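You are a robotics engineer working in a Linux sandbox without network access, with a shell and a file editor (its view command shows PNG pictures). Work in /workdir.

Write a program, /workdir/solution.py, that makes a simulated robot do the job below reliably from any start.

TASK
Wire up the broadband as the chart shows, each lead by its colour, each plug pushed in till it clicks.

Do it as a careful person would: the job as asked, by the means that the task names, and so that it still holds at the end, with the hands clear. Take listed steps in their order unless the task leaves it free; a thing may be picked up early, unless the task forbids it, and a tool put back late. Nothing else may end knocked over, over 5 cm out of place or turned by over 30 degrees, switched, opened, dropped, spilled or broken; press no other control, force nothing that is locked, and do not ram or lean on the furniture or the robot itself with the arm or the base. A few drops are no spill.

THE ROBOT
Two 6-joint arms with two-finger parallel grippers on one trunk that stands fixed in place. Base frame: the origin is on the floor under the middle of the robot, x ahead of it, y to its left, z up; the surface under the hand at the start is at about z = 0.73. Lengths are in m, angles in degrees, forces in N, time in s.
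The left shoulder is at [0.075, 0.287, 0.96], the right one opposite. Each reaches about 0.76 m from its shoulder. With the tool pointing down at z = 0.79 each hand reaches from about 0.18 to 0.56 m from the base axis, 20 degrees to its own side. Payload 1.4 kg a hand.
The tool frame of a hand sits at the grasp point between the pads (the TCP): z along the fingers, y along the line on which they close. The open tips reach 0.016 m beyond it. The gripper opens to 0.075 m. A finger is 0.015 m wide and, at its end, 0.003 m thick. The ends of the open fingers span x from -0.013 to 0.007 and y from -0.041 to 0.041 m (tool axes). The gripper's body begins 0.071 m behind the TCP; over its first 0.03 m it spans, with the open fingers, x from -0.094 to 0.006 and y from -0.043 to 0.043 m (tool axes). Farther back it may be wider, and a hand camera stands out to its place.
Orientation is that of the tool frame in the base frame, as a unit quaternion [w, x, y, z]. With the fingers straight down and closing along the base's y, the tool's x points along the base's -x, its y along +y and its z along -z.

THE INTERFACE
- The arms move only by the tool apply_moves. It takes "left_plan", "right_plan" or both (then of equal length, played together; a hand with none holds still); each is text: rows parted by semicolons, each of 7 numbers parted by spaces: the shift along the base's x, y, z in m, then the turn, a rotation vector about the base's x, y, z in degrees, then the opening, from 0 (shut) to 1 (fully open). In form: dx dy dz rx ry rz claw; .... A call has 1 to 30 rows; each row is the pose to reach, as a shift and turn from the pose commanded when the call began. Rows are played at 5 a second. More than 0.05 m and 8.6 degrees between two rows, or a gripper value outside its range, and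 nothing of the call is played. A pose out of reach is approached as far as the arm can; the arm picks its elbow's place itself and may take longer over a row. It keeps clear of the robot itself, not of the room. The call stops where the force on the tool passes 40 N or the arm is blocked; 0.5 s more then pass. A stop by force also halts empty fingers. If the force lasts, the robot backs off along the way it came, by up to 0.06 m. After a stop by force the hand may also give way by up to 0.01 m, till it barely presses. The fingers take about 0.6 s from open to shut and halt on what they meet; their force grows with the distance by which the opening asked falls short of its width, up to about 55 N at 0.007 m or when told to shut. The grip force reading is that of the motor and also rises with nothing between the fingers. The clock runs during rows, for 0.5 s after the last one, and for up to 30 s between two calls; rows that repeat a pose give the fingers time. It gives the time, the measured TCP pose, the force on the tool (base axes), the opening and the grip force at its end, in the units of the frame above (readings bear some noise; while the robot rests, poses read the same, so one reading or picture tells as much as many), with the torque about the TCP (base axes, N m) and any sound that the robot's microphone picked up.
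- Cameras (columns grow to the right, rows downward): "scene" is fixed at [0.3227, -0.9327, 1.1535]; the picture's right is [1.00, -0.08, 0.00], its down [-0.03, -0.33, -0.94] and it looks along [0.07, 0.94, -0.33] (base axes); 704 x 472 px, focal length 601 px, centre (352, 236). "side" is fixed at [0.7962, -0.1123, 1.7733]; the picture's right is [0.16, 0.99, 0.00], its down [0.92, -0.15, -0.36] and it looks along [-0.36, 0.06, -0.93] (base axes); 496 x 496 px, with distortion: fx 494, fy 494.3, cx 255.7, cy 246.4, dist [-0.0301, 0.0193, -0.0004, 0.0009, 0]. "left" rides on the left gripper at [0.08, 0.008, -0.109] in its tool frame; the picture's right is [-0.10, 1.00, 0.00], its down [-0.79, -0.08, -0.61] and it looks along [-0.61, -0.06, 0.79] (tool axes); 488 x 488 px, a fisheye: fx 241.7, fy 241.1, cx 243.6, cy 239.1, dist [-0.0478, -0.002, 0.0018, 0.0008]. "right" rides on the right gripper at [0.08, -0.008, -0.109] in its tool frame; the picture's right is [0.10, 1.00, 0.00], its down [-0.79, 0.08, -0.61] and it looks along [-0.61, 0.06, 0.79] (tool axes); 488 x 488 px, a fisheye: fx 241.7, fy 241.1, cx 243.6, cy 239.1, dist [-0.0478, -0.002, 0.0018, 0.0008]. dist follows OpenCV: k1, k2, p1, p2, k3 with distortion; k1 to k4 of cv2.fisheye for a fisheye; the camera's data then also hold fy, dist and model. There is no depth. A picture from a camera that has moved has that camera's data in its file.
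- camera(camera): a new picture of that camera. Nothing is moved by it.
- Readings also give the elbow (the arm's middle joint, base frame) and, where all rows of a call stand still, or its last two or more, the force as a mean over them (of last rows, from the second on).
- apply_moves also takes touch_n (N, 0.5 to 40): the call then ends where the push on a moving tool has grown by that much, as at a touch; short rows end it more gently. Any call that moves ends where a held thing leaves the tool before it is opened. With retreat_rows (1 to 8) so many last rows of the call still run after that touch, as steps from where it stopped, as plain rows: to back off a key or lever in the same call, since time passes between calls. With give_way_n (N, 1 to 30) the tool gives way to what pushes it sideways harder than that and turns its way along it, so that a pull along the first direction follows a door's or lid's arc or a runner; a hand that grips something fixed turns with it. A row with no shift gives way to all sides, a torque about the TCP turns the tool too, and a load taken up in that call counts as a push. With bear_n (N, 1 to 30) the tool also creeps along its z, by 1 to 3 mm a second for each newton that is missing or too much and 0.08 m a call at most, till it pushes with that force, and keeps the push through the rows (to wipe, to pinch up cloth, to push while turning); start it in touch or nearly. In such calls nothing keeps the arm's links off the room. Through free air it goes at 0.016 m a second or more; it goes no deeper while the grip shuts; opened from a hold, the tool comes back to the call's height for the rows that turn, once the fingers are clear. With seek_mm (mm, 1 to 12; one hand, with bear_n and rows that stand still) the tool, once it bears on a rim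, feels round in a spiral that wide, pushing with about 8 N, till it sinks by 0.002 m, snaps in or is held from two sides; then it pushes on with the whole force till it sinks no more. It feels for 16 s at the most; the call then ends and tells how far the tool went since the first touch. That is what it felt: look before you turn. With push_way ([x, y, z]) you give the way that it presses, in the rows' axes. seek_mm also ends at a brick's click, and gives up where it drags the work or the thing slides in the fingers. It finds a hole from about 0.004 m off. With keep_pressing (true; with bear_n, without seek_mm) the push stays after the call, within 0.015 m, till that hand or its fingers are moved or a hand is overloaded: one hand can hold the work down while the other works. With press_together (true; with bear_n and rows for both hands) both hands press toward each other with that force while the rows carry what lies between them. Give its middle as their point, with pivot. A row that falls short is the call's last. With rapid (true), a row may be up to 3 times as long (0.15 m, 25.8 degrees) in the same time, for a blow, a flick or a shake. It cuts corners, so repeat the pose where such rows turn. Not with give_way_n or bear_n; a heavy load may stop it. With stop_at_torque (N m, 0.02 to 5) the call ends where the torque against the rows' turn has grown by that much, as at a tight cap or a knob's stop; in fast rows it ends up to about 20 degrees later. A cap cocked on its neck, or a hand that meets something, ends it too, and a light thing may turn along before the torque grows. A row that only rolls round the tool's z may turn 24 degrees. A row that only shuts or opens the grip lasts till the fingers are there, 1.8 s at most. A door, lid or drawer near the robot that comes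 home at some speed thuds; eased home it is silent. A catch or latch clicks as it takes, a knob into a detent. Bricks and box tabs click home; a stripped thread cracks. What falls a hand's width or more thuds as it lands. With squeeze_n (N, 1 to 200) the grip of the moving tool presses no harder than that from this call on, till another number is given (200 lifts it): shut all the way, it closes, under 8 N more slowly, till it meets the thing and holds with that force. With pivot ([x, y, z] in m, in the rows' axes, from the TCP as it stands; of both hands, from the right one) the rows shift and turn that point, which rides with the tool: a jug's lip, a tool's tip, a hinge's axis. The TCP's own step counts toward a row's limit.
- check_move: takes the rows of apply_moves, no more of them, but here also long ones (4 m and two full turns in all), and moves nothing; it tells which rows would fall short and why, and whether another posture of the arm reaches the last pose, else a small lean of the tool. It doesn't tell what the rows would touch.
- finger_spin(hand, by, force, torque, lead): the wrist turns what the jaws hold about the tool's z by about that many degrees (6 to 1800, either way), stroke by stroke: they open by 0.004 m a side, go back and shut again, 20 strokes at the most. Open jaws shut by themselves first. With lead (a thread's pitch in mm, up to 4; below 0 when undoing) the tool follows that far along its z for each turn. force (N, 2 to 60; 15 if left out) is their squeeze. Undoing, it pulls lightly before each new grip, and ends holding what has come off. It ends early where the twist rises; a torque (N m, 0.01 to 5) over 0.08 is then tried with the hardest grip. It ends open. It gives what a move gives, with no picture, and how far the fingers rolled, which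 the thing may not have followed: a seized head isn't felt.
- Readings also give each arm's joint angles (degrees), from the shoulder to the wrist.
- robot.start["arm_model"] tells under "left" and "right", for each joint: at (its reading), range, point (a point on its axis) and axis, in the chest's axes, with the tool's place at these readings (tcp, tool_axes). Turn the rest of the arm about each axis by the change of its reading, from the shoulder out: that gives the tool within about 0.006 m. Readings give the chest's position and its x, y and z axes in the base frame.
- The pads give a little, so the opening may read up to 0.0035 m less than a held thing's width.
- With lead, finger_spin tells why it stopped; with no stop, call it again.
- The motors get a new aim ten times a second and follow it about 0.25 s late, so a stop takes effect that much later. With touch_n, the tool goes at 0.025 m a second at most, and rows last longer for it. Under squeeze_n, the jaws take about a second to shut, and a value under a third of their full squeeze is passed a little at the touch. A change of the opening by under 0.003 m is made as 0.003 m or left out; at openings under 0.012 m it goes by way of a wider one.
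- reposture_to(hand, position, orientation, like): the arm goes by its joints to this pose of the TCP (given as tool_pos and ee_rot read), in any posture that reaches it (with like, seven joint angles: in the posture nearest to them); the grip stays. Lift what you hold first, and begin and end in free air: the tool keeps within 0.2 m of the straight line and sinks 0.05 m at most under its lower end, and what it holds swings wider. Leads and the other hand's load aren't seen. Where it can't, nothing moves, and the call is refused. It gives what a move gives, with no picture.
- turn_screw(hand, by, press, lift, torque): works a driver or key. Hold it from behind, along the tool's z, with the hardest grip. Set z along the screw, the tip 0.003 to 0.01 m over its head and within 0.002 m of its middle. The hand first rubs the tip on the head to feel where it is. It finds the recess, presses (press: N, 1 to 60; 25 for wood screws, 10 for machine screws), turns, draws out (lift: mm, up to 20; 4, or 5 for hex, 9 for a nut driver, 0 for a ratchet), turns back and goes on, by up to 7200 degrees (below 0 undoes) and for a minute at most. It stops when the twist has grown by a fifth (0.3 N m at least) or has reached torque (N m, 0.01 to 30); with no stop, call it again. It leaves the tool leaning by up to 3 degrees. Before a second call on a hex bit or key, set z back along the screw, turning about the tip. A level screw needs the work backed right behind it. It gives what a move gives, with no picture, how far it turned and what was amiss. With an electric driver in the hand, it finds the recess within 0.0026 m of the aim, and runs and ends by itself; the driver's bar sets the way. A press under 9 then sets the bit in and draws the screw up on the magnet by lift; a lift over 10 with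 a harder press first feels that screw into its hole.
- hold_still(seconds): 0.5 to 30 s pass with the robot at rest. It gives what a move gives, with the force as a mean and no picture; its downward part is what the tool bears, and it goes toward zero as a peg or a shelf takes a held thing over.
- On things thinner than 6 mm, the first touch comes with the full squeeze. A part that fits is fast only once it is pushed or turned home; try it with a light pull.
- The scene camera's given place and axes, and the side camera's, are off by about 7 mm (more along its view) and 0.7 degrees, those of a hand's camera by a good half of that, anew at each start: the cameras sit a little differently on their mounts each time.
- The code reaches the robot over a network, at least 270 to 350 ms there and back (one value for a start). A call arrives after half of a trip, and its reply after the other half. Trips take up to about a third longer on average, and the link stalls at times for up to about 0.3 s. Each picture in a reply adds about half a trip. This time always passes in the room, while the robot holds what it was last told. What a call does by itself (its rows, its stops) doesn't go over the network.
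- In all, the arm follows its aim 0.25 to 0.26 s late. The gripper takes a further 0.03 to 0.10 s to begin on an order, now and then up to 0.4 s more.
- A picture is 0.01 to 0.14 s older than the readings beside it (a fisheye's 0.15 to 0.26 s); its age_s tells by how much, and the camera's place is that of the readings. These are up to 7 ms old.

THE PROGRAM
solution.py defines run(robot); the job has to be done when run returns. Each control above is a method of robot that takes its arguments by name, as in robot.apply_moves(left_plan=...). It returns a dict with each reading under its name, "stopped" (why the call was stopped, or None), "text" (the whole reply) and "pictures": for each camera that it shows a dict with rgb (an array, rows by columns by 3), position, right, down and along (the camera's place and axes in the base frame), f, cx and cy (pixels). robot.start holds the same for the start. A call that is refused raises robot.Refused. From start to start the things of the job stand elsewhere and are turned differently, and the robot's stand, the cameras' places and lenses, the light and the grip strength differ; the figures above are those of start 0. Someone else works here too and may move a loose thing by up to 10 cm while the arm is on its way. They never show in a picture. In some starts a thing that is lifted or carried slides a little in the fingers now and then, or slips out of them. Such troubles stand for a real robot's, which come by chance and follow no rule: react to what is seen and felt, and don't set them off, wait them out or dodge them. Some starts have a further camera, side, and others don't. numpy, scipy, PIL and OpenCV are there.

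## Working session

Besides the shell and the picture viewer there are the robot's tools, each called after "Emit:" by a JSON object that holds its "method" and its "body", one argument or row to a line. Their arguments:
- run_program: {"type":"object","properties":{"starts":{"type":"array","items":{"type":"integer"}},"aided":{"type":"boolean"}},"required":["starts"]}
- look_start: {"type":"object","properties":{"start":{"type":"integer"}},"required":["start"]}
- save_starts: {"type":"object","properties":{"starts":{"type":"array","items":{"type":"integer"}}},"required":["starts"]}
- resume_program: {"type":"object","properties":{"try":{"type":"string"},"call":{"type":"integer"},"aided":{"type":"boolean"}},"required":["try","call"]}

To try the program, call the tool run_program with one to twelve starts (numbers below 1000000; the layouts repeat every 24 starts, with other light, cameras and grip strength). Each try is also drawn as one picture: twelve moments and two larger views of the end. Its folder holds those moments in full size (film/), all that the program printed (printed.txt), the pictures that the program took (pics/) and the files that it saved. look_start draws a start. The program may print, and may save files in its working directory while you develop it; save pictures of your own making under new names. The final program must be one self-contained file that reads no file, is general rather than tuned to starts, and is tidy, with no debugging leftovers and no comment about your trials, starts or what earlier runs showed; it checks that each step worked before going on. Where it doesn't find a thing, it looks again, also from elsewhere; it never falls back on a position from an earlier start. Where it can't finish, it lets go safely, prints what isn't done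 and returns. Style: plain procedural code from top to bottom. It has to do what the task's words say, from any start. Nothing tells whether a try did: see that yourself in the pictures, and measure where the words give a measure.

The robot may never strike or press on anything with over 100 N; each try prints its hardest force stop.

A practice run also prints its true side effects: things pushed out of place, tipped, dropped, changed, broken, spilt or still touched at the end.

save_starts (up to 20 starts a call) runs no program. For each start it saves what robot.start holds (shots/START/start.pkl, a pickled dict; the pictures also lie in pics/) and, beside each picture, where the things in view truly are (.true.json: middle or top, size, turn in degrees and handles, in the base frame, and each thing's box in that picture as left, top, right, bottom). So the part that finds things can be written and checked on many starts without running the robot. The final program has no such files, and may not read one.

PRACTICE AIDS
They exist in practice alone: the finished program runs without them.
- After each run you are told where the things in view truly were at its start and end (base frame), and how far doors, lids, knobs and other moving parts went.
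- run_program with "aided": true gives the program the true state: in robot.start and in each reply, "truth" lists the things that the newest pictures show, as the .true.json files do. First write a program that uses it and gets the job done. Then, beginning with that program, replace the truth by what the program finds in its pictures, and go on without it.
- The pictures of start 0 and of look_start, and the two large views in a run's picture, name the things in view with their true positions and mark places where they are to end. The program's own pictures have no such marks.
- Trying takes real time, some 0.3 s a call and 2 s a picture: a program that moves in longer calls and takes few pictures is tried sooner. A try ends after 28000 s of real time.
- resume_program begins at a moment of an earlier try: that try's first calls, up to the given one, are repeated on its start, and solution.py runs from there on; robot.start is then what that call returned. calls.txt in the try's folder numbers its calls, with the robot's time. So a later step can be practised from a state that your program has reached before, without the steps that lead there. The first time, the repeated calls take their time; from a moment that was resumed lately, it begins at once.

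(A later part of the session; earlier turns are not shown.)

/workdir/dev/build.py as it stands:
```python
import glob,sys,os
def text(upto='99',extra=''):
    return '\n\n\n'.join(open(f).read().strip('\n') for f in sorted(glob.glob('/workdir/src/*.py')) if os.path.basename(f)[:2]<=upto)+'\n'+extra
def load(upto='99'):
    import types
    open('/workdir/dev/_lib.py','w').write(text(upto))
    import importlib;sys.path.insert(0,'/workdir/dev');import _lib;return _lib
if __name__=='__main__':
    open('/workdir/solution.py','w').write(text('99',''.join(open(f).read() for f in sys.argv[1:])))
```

```bash
cd /workdir; python dev/build.py dev/hooks.py; wc -l solution.py; cat src/80_work.py
```

```text
1970 solution.py


# ---------------------------------------------------------------- reach and room

def grasp_pose(plug, pitch, yaw=0):
    """The tool astride a plug's body, with its fingertips level with the plug's underside if that lies flat."""
    lowest = 7 * abs(np.sin(np.radians(pitch))) + FINGER_TIP * np.cos(np.radians(pitch))
    tool = pose(middle_of(plug), (0, 0, heading_of(plug) + yaw)) @ pose((-min(8.5, pitch / 3), 0, 0)) @ tilted(pitch)
    return at_height(tool, lowest)


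def at_height(tool, level):
    return pose((0, 0, level - tool[2, 3])) @ tool


def finger_points(width):
    """Points on the outer sides of the fingers, in the tool's frame."""
    return np.array([[7 + part * (0.65 * z - 24), side * (width / 2 + thick + part * (min(thick, 4) - thick)), z]
                     for z, thick in zip((14, *FINGER_HEIGHTS[1:]), FINGER_THICKNESS[0])
                     for part in (0, 0.33, 0.67, 1) for side in (1, -1)])


def room_for(rig, hand, tool, width, site=None):
    """The joints' margin at a pose of the tool; below zero also where the hand would meet something fixed
    or, with a site given, come down on a cord that hangs from a socket."""
    fingers = finger_points(width)
    balls = np.r_[np.c_[fingers, np.ones(len(fingers))], HAND_BALLS]
    middles, radii = carry(tool, balls[:, :3]), balls[:, 3]
    plugs = [np.repeat(socket_pose(socket)[:3, 3], 2) + [-BODY - BOOT, 0, -9, 9, -9, 9] for socket in rig.seated]
    boxes = np.array([box[:6] for box in BOXES.values()] + plugs).reshape(-1, 1, 3, 2)
    gaps = np.linalg.norm(middles - np.clip(middles, boxes[..., 0], boxes[..., 1]), axis=2).min(0)
    stand = (carry(board_pose(rig.errors), middles)[:, 0] - radii < STAND_FRONT) & (middles[:, 2] - radii < STAND_TOP)
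    if ((gaps < radii) | stand | (middles[:, 1] + radii > LEFT_BOUND) | (middles[:, 2] < radii - 3)).any():
        return -1
    if site:
        low = middles[(middles[:, 2] < 48) & (radii == 1)]
        if map_values(site.table, site.air, on_map(site.table['eye'], low * [1, 1, 0] + [0, 0, 35])[None]).min() < 2:
            return -1
    return reading_for(rig, hand, tool)[1]


def plan_grasp(rig, plug, opening, goal, pitches, site=None, yaw=0):
    """A hand and a pitch with which a lying plug can be taken and brought to the goal; None if there is none."""
    fallback, spare = None, PUSH_ELBOW * (goal[2, 3] > 35)
    for pitch in pitches:
        tool, margins = grasp_pose(plug, pitch, yaw), {}
        for hand in SIDE:
            margins[hand] = room_for(rig, hand, tool, opening, site)
            if margins[hand] > 3:
                margins[hand] = min(margins[hand], room_for(rig, hand, goal @ inverse(plug) @ tool, 15) - spare)
        hand = max(SIDE, key=lambda hand: margins[hand] + 10 * (hand == rig.active and margins[hand] > 8))
        if margins[hand] > 8:
            return hand, pitch
        if margins[hand] > 3 and not fallback:
            fallback = hand, pitch
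    return fallback


def rise(rig, hand, level=CRUISE):
    tool = tool_now(rig, hand)
    if tool[2, 3] < level - 15:
        move(rig, hand, at_height(tool, level), pace=20)
    tool = tool_now(rig, hand)
    if tool[0, 3] > 30 and tool[2, 3] < 170:
        move(rig, hand, pose((-25 - tool[0, 3], 0, 0)) @ tool)


def ahead_of_base(rig, x):
    return x - board_pose(rig.errors)[0, 3]


def park(rig, hand):
    rise(rig, hand, 150)
    move(rig, hand, pose((ahead_of_base(rig, 350), 370 * SIDE[hand], 220)) @ tilted(15), pace=48)


def take_turn(rig, hand):
    """Gives the room over the table to this hand."""
    if rig.active not in (None, hand):
        park(rig, rig.active)
    rig.active = hand


def look_from(rig, hand, tool, opening):
    """Takes a hand to a pose well over the table and looks."""
    take_turn(rig, hand)
    rise(rig, hand)
    rig.openings[hand] = opening
    rig.drifts[hand] *= np.exp(-np.square(difference(tool, tool_now(rig, hand)) / np.repeat([250, 50], 3)).sum())
    move(rig, hand, tool, pace=45)
    return look(rig, hand)


# ---------------------------------------------------------------- finding the plugs

def apart(plug, other):
    return np.linalg.norm((middle_of(plug) - middle_of(other))[:2])


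def sightings(rig, tables, colour):
    """The plugs of one colour on the maps, but for those that are home: score, pose, fits by kind and map."""
    found = []
    for table in tables:
        seated = [on_map(table['eye'], plug_line(socket_pose(end))) for end in CHART[colour] if end in rig.seated]
        for plug, fits in find_plugs(table, colour):
            place = middle_of(plug)[:2]
            if place[1] < LEFT_BOUND and all(distance_to(line, place) > 14 for line in seated):
                found.append((max(fits.values()) - abs(place[1] - table['eye'][1]) / 3000, plug, fits, table))
    return found


def should_show(table, plug):
    points = middle_of(plug)[:2] + np.array([[[0, 0], [-25, 0], [0, 25], [0, -25]]])
    return map_values(table, table['seen'], points).min() > 0.9


def mismatch(job, socket, plug, fits):
    """How ill a lying plug suits a socket: by its kind if the lead's plugs differ, else by its side."""
    kind = SOCKETS[socket][0]
    if kind == SOCKETS[MATE[socket]][0]:
        return (plug[1, 3] - SOCKETS[socket][1]) ** 2
    return -fits.get(kind, 0) - (socket in job.plugs and apart(plug, job.plugs[socket]) < 15)


def note_plugs(rig, job, tables):
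    """Brings the places of the lying plugs, and what lies on them, up to date; gives the sockets whose plugs show."""
    shown = set()
    for colour in dict.fromkeys(COLOUR[socket] for socket in SOCKETS if socket not in rig.seated):
        sockets, found = [socket for socket in CHART[colour] if socket not in rig.seated], []
        known = [(0.2 if any(should_show(table, plug) for table in tables) else 0.6, plug, {}, None)
                 for plug in (job.plugs[socket] for socket in sockets if socket in job.plugs)]
        for _, plug, fits, table in sorted(sightings(rig, tables, colour) + known, key=lambda seen: -seen[0]):
            if len(found) < len(sockets) and all(apart(plug, other) > 15 for other, _, _ in found):
                found.append((plug, fits, table))
        chosen = min(itertools.permutations(sockets, len(found)),
                     key=lambda order: sum(mismatch(job, socket, *seen[:2]) for socket, seen in zip(order, found)))
        for socket in sockets:
            job.plugs.pop(socket, None)
        for socket, (plug, _, table) in zip(chosen, found):
            job.plugs[socket] = lying(SOCKETS[socket][0], *middle_of(plug)[:2], heading_of(plug))
            if table:
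                job.plugs[socket], cord = with_cord(table, colour, job.plugs[socket])
                job.covers[socket] = covers_of(table, colour, job.plugs[socket], cord)
                shown.add(socket)
    return shown


def mate_of(rig, job, socket):
    """The pose of the plug at the lead's other end, if that is known."""
    return socket_pose(MATE[socket]) if MATE[socket] in rig.seated else job.plugs.get(MATE[socket])


def guess_plug(rig, job, socket, tables):
    """Notes a plug that doesn't show at the end of its cord, or forgets it if that doesn't show either."""
    mate, last, guesses = mate_of(rig, job, socket), job.plugs.pop(socket, None), []
    for table in tables:
        mate_line = None if mate is None else np.minimum(on_map(table['eye'], plug_line(mate)), [0, np.inf])
        for x, y, heading in cord_ends(table, COLOUR[socket]):
            plug = pose((x, y, PLUG_LEVEL), (0, 0, heading)) @ pose((BODY + BOOT, 0, 0))
            from_mate = 100 if mate is None else distance_to(mate_line, np.array([x, y]))
            at_rim = not should_show(table, plug) and middle_of(plug)[0] < -30
            if from_mate > 50 and y < LEFT_BOUND - 20:
                guesses.append((300 * at_rim + (-from_mate if last is None else apart(plug, last)), plug))
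    if guesses:
        job.plugs[socket] = min(guesses, key=lambda guess: guess[0])[1]


def survey(rig, job):
    """Looks the whole table over, each time from somewhat other places."""
    ahead, aside = SURVEYS[job.surveys % len(SURVEYS)]
    job.surveys += 1
    tables = []
    for hand in sorted(SIDE, key=lambda hand: hand != rig.active):
        for y in SIDE[hand] * (np.array([100, 330]) + aside):
            view = look_from(rig, hand, pose((ahead_of_base(rig, ahead), y, 175)) @ tilted(13), FULL_OPENING)
            tables.append(table_map(view, [-170, y], [180, 210], 1.0))
    for socket in sorted(set(SOCKETS) - note_plugs(rig, job, tables) - rig.seated):
        guess_plug(rig, job, socket, tables)


def inspect(rig, job, socket):
    """Looks down on a socket's plug and notes all that lie there; gives the map and whether that plug shows."""
    for _ in range(3):
        expected = job.plugs[socket]
        x, y, _ = middle_of(expected)
        best, _ = plan_grasp(rig, expected, 25, socket_pose(socket), PITCHES) or ('left' if y > 0 else 'right', None)
        x, y = max(x, ahead_of_base(rig, 270)), min(y, LEFT_BOUND - 70)
        tools = [pose((min(x + ahead, -10), y, 130)) @ tilted(pitch) for ahead, pitch in INSPECTIONS]
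        hand, tool = max(itertools.product(sorted(SIDE, key=lambda hand: hand != best), tools),
                         key=lambda choice: min(room_for(rig, *choice, 50), 13))
        table = table_map(look_from(rig, hand, tool, FULL_OPENING), [x - 20, y], [180, 200], 0.8)
        shown = socket in note_plugs(rig, job, [table])
        if not shown:
            guess_plug(rig, job, socket, [table])
        if socket not in job.plugs or apart(job.plugs[socket], expected) < 40:
            break
    return table, shown


# ---------------------------------------------------------------- taking and shifting a plug

def holds(rig, hand, width):
    return abs(read_width(rig, hand) + PAD_GIVE - width) < 0.8


def set_astride(rig, hand, tool):
    """Comes down to a pose of the tool, always the same way so that the joints' friction stays the same, and grips.
    Stays open where something holds the hand up on the way."""
    for height, slack in ((25, 10), (9, 5)):
        for _ in range(2):
            stopped = move(rig, hand, pose((0, 0, height)) @ tool, pace=20)
            held_up = tool_now(rig, hand)[2, 3] > tool[2, 3] + height + slack
            if stopped or not held_up:
                break
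        if held_up:
            return False
    move(rig, hand, pose((0, 0, -1.5)) @ tool, pace=4)
    set_grip(rig, hand, 0)
    return True


def seat_in_hand(rig, hand, plug):
    """The pose in the tool's frame of a plug that has just been gripped with the fingertips on the table."""
    tool = tool_now(rig, hand)
    tool[2, 3] -= np.clip(carry(tool, [[7, 0, FINGER_TIP], [-8, 0, FINGER_TIP]])[:, 2].min() - TIP_REST, -3, 1)
    held = inverse(tool) @ plug
    pitch = np.degrees(np.arctan2(-tool[:2, 2] @ unit(tool[:2, 0]), -tool[2, 2]))
    return pose((held[0, 3], 0, held[2, 3])) @ inverse(tilted(pitch))


def let_go(rig, hand):
    """Opens and goes up. Off the table the fingers open wider on the way, so that nothing stays hanging on them."""
    if rig.openings[hand] == 0:
        set_grip(rig, hand, read_width(rig, hand) + 13)
    tool = tool_now(rig, hand)
    if tool[2, 3] < 35:
        move(rig, hand, pose((0, 0, 18)) @ tool, pace=15)
        rig.openings[hand] = 40
    move(rig, hand, at_height(pose((-15 * (tool[2, 3] > 35), 0, 0)) @ tool, max(CRUISE, tool[2, 3])), pace=15)


def lay_down(rig, hand, tool):
    """Lowers the held plug till the tool has this pose, and lets go."""
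    rise(rig, hand)
    move(rig, hand, at_height(tool, CRUISE), pace=25)
    for height, pace in ((12, 15), (1, 5)):
        move(rig, hand, pose((0, 0, height)) @ tool, pace)
    let_go(rig, hand)


def steps_round(lengths):
    ways = np.radians(range(0, 360, 30))
    return [pose((length * np.cos(way), length * np.sin(way), 0)) for length in lengths for way in ways]


def strain(rig, job, socket, place, arc=0):
    """How far a lead would have to drag its other end if the point so far behind this socket's plug were at a place."""
    mate = mate_of(rig, job, socket)
    return 0 if mate is None else max(np.linalg.norm(place - boot_of(mate)) + 0.8 * arc - CORD_SPAN, 0)


def room_along(site, layer, hold, step, width):
    """The least distance on the way of fingers that grip at a place and make a step."""
    parts = np.linspace(0, 1, int(np.linalg.norm(step[:3, 3]) / 4) + 2)[1:, None, None]
    points = carry(hold, [[-BODY / 2, across * width / 2, 0] for across in (-1, 0, 1)]) + parts * step[:3, 3]
    return map_values(site.table, layer, points).min()


def hook_on(job, socket, site):
    """How far behind a plug a lead lies on its cord that it would hook on its way and is too far off to stay so."""
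    own, hooks = [SOCKETS[end][1] for end in CHART[COLOUR[socket]]], []
    way = drawn_on(site.table, [middle_of(site.plug)[:2], boot_of(socket_pose(socket))], 6)
    for arc, colour in job.covers.get(socket, []):
        other = [SOCKETS[end][1] for end in CHART[colour]]
        if arc < 170 and max(min(own) - max(other), min(other) - max(own)) > 80 and (way & site.masks[colour]).any():
            hooks.append(max(arc, 1))
    return max(hooks, default=0)


def way_out(rig, job, socket, hand, tool, site):
    """The shift along the table that takes a gripped plug out from under other cords before it is lifted."""
    plug, (width, _, nose, *_) = job.plugs[socket], PLUGS[SOCKETS[socket][0]]

    def worth(step):
        gain = min(room_about(site, site.room, step @ plug, -BODY, nose, width), 9)
        crossing = room_along(site, site.room, plug, step, width + 6) < 2
        pull = strain(rig, job, socket, boot_of(step @ plug))
        return gain - np.linalg.norm(step[:3, 3]) / 12 - pull / 5 - 6 * crossing

    return next(step for step in sorted([np.eye(4)] + steps_round((15, 28, 42)), key=lambda step: -worth(step))
                if not step[:3, 3].any() or room_for(rig, hand, step @ tool, width, site) > 1)


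def grips_for(rig, site, kind, least_arc):
    """Places to grip a plug or its cord: pose, thickness, the fingertips' height, how far behind the boot, a cost."""
    plug, width = site.plug, PLUGS[kind][0]
    grips = [(plug, width, 0, 0, 0), (plug, width, 5.5, 0, 2),
             (plug @ pose((-24, 0, 0)), 7, 0, 0, 2), (plug @ pose((17, 0, 0)), width, 0, 0, 3)]
    grips += [(lying(kind, *site.cord[index]), CORD_WIDTH, 0, 5 * index, 3 + index / 4)
              for index in range(3, len(site.cord), 2)]

    def reachable(hold, opening):
        return any(plan_grasp(rig, hold, opening, hold, STEEP_PITCHES, site, yaw) for yaw in (0, 180))

    return [(hold, thickness, lift, arc, cost) for hold, thickness, lift, arc, cost in grips
            if arc >= least_arc and reachable(hold, thickness + PLAYS[1] + 2)]


def shifts(rig, job, socket, site, least_arc):
    """Ways to shift a plug along the table, the best first: where to grip, how thick it is there, how high to keep
< truncated lines 312-375 >
...way[:3]) / 30) + 1
    for done in range(1, count + 1):
        if shift(rig, hand, way / count, pace=10):
            return
        lag = way * done / count - difference(read_tool(rig.reading, hand), start)
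        if np.linalg.norm(lag[:3]) > TAUT:
            shift(rig, hand, -lag, pace=10)
            return


def shift_plug(rig, job, socket, site, least_arc):
    """Shifts a plug that is covered, hemmed in or out of reach to where it can be taken; gives how that ended."""
    plan = plan_shift(rig, socket, site, shifts(rig, job, socket, site, least_arc))
    if not plan:
        return 'out of reach'
    hand, hold, opening, tool, goal, spot = plan
    look_from(rig, hand, at_height(tool, CRUISE), opening)
    gripped = set_astride(rig, hand, tool) and read_width(rig, hand) > 0.8
    if gripped:
        drag(rig, hand, at_height(tool, goal[2, 3]))
        drag(rig, hand, goal)
        move(rig, hand, at_height(tool_now(rig, hand), tool[2, 3] + 2), pace=8)
        job.plugs[socket], job.covers[socket] = spot, []
    else:
        job.misses.append(hold)
    let_go(rig, hand)
    return 'shifted' if gripped else 'not gripped'


# ---------------------------------------------------------------- pushing home

def press(rig, hand, socket, step, force, wiggle=0):
    """Moves the held plug by the step, pushes it straight ahead (below zero: pulls) with up to the force and eases off.
    With a wiggle (N m) it rocks the plug all round meanwhile, which frees one that is wedged. The joints are springs,
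    so each is led beyond its place by just what its share of the load bends it. Gives whether a click was heard."""
    model, angles = rig.models[hand], read_joints(rig, hand)
    tool, axes = tool_now(rig, hand), board_pose(rig.errors)[:3, :3]
    slopes = arm_pose(model, angles + offsets_of(rig.errors, hand))[1]
    lever = axes @ (socket_pose(socket)[:3, 3] - tool[:3, 3])
    way = np.sign(force) * axes[:, 0]
    per_newton = (np.degrees(slopes[:3]).T @ way + slopes[3:].T @ np.cross(lever, way)) / 1000
    here, start, top = reading_for(rig, hand, tool)[0], arm_pose(model, angles)[0], abs(force)
    ahead, aside = (difference(reading_for(rig, hand, pose(part * np.array(step)) @ tool)[0], here)[:3]
                    for part in ([1, 0, 0], [0, 1, 1]))
    rising = np.r_[0, 0, 0.5, 1, 2, 3, np.arange(4.5, top, 2.5), top]
    if wiggle:
        rising = np.r_[np.linspace(0, 0.65, 6), np.linspace(0.7, 1, 14)] * top
    rows = []
    for row, push in enumerate(np.r_[rising, np.arange(top - 3.7, 0, -3.7), 0, 0]):
        rocking = wiggle * (5 < row < len(rising)) * axes @ [0, np.cos(row), np.sin(row)]
        bends = np.degrees((push * per_newton + slopes[3:].T @ rocking) / STIFFNESS)
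        travel = pose(aside + ahead * min((row + 1) / 10, 1))
        rows.append(difference(travel @ arm_pose(model, angles + bends)[0], start))
    clicks = rig.clicks
    if play(rig, hand, rows):
        play(rig, hand, np.zeros((5, 6)))
    return rig.clicks > clicks


def nose_at(rig, hand, socket, held):
    """Where the held plug's tip is, from the middle of the socket's mouth."""
    return carry(inverse(socket_pose(socket)) @ tool_now(rig, hand) @ held, [PLUGS[SOCKETS[socket][0]][2] - SEAT, 0, 0])


def press_home(rig, hand, socket, held, step):
    """Pushes the held plug in by the step, then harder and with a wiggle while its nose is in the mouth, but never
    so with a stretched arm. Gives whether it clicked."""
    if press(rig, hand, socket, step, PUSH):
        return True
    for wiggle in WIGGLES:
        if read_joints(rig, hand)[2] < BENT_ELBOW:
            break
        if press(rig, hand, socket, [0, 0, 0], HARD_PUSH, wiggle):
            return True
        if nose_at(rig, hand, socket, held)[0] < 2 or not holds(rig, hand, PLUGS[SOCKETS[socket][0]][0]):
            break
    return False


def push_home(rig, hand, socket, held):
    """Brings the held plug before its socket, aims and pushes; again a little off the aim if it misses the mouth.
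    Gives 'clicked', 'wedged' if it goes neither in nor out, or 'no click'."""
    kind, home = SOCKETS[socket][0], socket_pose(socket)
    width, _, nose, *_ = PLUGS[kind]

    def tool_at(gap, up=0, dip=0):
        return home @ pose((SEAT - nose - gap, 0, up), (0, dip, 0)) @ inverse(held)

    for far in (35, 50, 65, 80, 95):
        over = at_height(tool_at(far, 0, 20), CRUISE)
        if room_for(rig, hand, over, width) > 0:
            break
    for x in sorted({min(over[0, 3], -40), over[0, 3]}):
        if move(rig, hand, pose((x - over[0, 3], 0, 0)) @ over, pace=25):
            return 'no click'
    gripped = held
    for attempt, up in enumerate(AIMS):
        if move(rig, hand, tool_at(far, -3, 20), pace=15) or not holds(rig, hand, width):
            return 'no click'
        view = look(rig, hand)
        tool = tool_now(rig, hand)
        fitted, score = fit_held(view, kind, tool @ gripped, 0.4 if attempt else 0.8)
        change = inverse(tool @ gripped) @ fitted
        slipped = score > 4 and (attempt or abs(carry(change, [nose, 0, 0])[2]) > 1.6 or abs(turn_of(change)[1]) > 3.5)
        held = gripped @ change if slipped else gripped
        if room_for(rig, hand, tool_at(SEAT - nose), width) < 0:
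            return 'no click'
        for gap in (16, 10, 6, 3.5):
            if move(rig, hand, tool_at(gap, up), pace=15):
                return 'no click'
            if gap < 16:
                look(rig, hand)
                miss = nose_at(rig, hand, socket, held) - [0, 0, up]
                if gap < 10 and np.linalg.norm(miss[1:]) < 0.9:
                    break
        if miss[0] < -12 or np.linalg.norm(miss[1:]) > 5:
            continue
        if press_home(rig, hand, socket, held, [nose - SEAT, 0, 0] - miss):
            return 'clicked'
        depth = nose_at(rig, hand, socket, held)[0]
        if depth > 2:
            press(rig, hand, socket, [-depth - 5, 0, 0], PULL, WIGGLES[0])
            if nose_at(rig, hand, socket, held)[0] > 2:
                return 'wedged'
        if depth > nose - 3.5 and attempt:
            break
    move(rig, hand, tool_at(35), pace=15)
    return 'no click'


def stands_out(view, socket):
    """How far out of its socket a plug seems to stand, and how plainly it shows."""
    steps = np.outer(np.arange(-9, 3.1, 0.25), [1, 0, 0])
    plug, score = fit_from_behind(view, SOCKETS[socket][0], socket_pose(socket), steps, 0.2)
    return socket_pose(socket)[0, 3] - plug[0, 3], score


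def grip_anew(rig, hand, tool, width):
    """Grips a plug that stands in its socket, lower down if it droops; gives whether it is held."""
    for height in (1.5, -3.5):
        rig.openings[hand] = width + PLAYS[0]
        if set_astride(rig, hand, pose((0, 0, height)) @ tool) and holds(rig, hand, width):
            return True
        let_go(rig, hand)
    return False


def is_home(rig, job, socket, clicked=True, by_touch=False):
    """Looks at a socket from where its plug was pushed in. Unless that has clicked and is plainly home, or if it is
    to be checked by touch, it is gripped anew and pressed: just once if it is latched, else till it clicks."""
    hand, tool = job.pushed[socket]
    width = PLUGS[SOCKETS[socket][0]][0]
    for attempt in range(3):
        view = look_from(rig, hand, at_height(pose((-15, 0, 0)) @ tool, CRUISE), width + PLAYS[0])
        out, plainness = stands_out(view, socket)
        if attempt == 2:
            return out < (4.5 if clicked else 2)
        looks_home = clicked and out < (3 if attempt else 1.4) and plainness > 2.3
        if looks_home and (attempt or not by_touch):
            return True
        latched = clicked and rig.latched >= len(rig.seated | {socket})
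        out = max(out, 0) * (plainness > 3.7)
        if not grip_anew(rig, hand, pose((-out, 0, 0)) @ tool, width):
            return looks_home or latched and (plainness > 1.5 or view['marks'] < 6)
        if latched and not attempt:
            home = press(rig, hand, socket, [out, 0, 0], PUSH)
        else:
            home = press_home(rig, hand, socket, inverse(tool) @ socket_pose(socket), [out, 0, 0])
        let_go(rig, hand)
        if home:
            return True


def check_seated(rig, job):
    """Checks the plugs that have gone in; by touch if one was heard to come out and none shows it.
    Gives whether all are still home."""
    count = len(rig.seated)
    for by_touch in (False, True):
        for socket in sorted(rig.seated, key=lambda end: (job.pushed[end][0] != rig.active, SOCKETS[end][1])):
            if by_touch and rig.latched >= len(rig.seated):
                break
            if not is_home(rig, job, socket, by_touch=by_touch or SOCKETS[socket][0] == WOBBLY):
                rig.seated.remove(socket)
    rig.latched = max(rig.latched, len(rig.seated))
    return len(rig.seated) == count


# ---------------------------------------------------------------- the job

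def new_job():
    """What is known of the plugs, by their sockets: where they lie, what lies on them, with which hand and pose they
    were pushed in, and how the tries at them have gone. The misses are places where a grip found nothing."""
    return SimpleNamespace(plugs={}, covers={}, pushed={}, outcomes=collections.defaultdict(list),
                           setbacks=collections.Counter(), visits=collections.Counter(), misses=[], surveys=0)


def take_plug(rig, job, socket, hand, pitch, opening):
    """Looks once more whether a plug still lies where it lay, and grips it; gives 'gripped' or what went wrong."""
    plug, kind, colour, mate = job.plugs[socket], SOCKETS[socket][0], COLOUR[socket], MATE[socket]
    view = look_from(rig, hand, at_height(grasp_pose(plug, pitch), CRUISE), opening)
    score, fresh = refit_plug(table_map(view, middle_of(plug), [80, 80], 0.7), colour, kind, plug, 22)
    if score < LEAST_FIT[colour] - 0.1 and job.visits[socket] % 2:
        return 'moved'
    offset = (middle_of(fresh) - middle_of(plug)) * (score > 0.55)
    plug = job.plugs[socket] = fresh if np.linalg.norm(offset) > 5 else pose(offset / 2) @ plug
    if set_astride(rig, hand, grasp_pose(plug, pitch)) and holds(rig, hand, PLUGS[kind][0]):
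        return 'gripped'
    rolled = any(holds(rig, hand, PLUGS[SOCKETS[end][0]][1]) for end in (socket, mate))
    outcome = 'on its side' if rolled else 'not gripped'
    if mate in job.plugs and holds(rig, hand, PLUGS[SOCKETS[mate][0]][0]):
        job.plugs[socket], job.plugs[mate], outcome = job.plugs[mate], plug, 'mistaken'
    let_go(rig, hand)
    return outcome


def wire(rig, job, socket, table, shown):
    """One try at bringing a socket's plug home, or first to where it can be taken; gives how it ended."""
    plug, width, mate = job.plugs[socket], PLUGS[SOCKETS[socket][0]][0], MATE[socket]
    site = site_of(table, socket, job.plugs, rig.seated)
    job.visits[socket] += 1
    if not shown or on_board(carry(plug, [PLUGS[SOCKETS[socket][0]][2] + 2, 0, 0])):
        return 'shifted' if shift_plug(rig, job, socket, site, 40) == 'shifted' else 'lost'
    plays = [extra for extra in PLAYS if room_about(site, site.room, plug, -BODY + 1, -5, width + extra + 8) > 1]
    for opening in width + np.array(plays or PLAYS[1:]):
        plan = plan_grasp(rig, plug, opening, socket_pose(socket), PITCHES, site)
        if plan:
            break
    hook = hook_on(job, socket, site) * (job.visits[socket] < 4)
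    past = job.outcomes[socket]
    stuck = past[-1:] == ['on its side'] or sum(end in ('no click', 'not gripped', 'moved') for end in past[-3:]) == 3
    if not plan or stuck or (not plays or hook) and job.visits[socket] % 4:
        outcome = shift_plug(rig, job, socket, site, hook and hook + 15)
        if not plan or outcome != 'out of reach':
            return outcome
    hand, pitch = plan
    outcome = take_plug(rig, job, socket, hand, pitch, opening)
    if outcome != 'gripped':
        return outcome
    plug = job.plugs[socket]
    tool, held = grasp_pose(plug, pitch), seat_in_hand(rig, hand, plug)
    step = way_out(rig, job, socket, hand, tool, site)
    if step[:3, 3].any():
        move(rig, hand, pose((0, 0, 4)) @ step @ tool, pace=10)
    job.plugs[socket] = step @ plug
    rise(rig, hand)
    if read_width(rig, hand) < 3:
        let_go(rig, hand)
        return 'slipped'
    outcome = push_home(rig, hand, socket, held)
    if outcome == 'no click' and read_width(rig, hand) > 3:
        lay_down(rig, hand, step @ tool)
        return 'no click'
    job.pushed[socket] = hand, socket_pose(socket) @ inverse(held)
    let_go(rig, hand)
    del job.plugs[socket]
    if not is_home(rig, job, socket, outcome == 'clicked'):
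        return 'lost'
    rig.seated.add(socket)
    if mate in job.plugs:
        job.plugs[mate] = towed(job.plugs[mate], socket_pose(socket))
    return 'home'


def work(rig, job):
    """Wires plug after plug, always the one that is best done next by the latest look. Checks them all at the end,
    and whenever one is heard to come out."""
    outcome = None
    for _ in range(ROUNDS):
        if (len(rig.seated) == len(SOCKETS) or rig.latched < len(rig.seated)) and not check_seated(rig, job):
            outcome = 'lost'
        if len(rig.seated) == len(SOCKETS):
            return
        if outcome == 'lost' or not job.plugs:
            if job.surveys == 3 * len(SURVEYS):
                return
            survey(rig, job)
        costs = first_choices(job, rig.seated)
        if not costs:
            continue
        socket = min(costs, key=costs.get)
        table, shown = inspect(rig, job, socket)
        costs = first_choices(job, rig.seated)
        if socket not in costs:
            outcome = 'lost'
        elif costs[socket] > min(costs.values()) + 1 and outcome != 'put off':
            outcome = 'put off'
        else:
            outcome = wire(rig, job, socket, table, shown)
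            job.outcomes[socket].append(outcome)
        job.setbacks[socket] += 2 * (outcome in ('lost', 'no click', 'not gripped', 'out of reach') or not shown)


def run(robot):
    rig, job = new_rig(robot), new_job()
    try:
        found = []
        for hand in ('right', 'left'):
            take_turn(rig, hand)
            find_mount(rig, hand)
            found.append(find_board(rig, hand))
        if any(found):
            work(rig, job)
        else:
            print('The board with the devices was not found.')
    except (robot.Refused, RuntimeError) as trouble:
        print('The work was broken off:', trouble)
        tool = tool_now(rig, rig.active)
        if rig.openings[rig.active] == 0 and tool[0, 3] < -70:
            move(rig, rig.active, at_height(tool, 18), pace=10)
        let_go(rig, rig.active)
    park(rig, rig.active)
    for device, label in SOCKETS:
        if (device, label) not in rig.seated:
            print('Not done: the %s lead is not plugged in at %s %s.' % (COLOUR[device, label], device, label))
```

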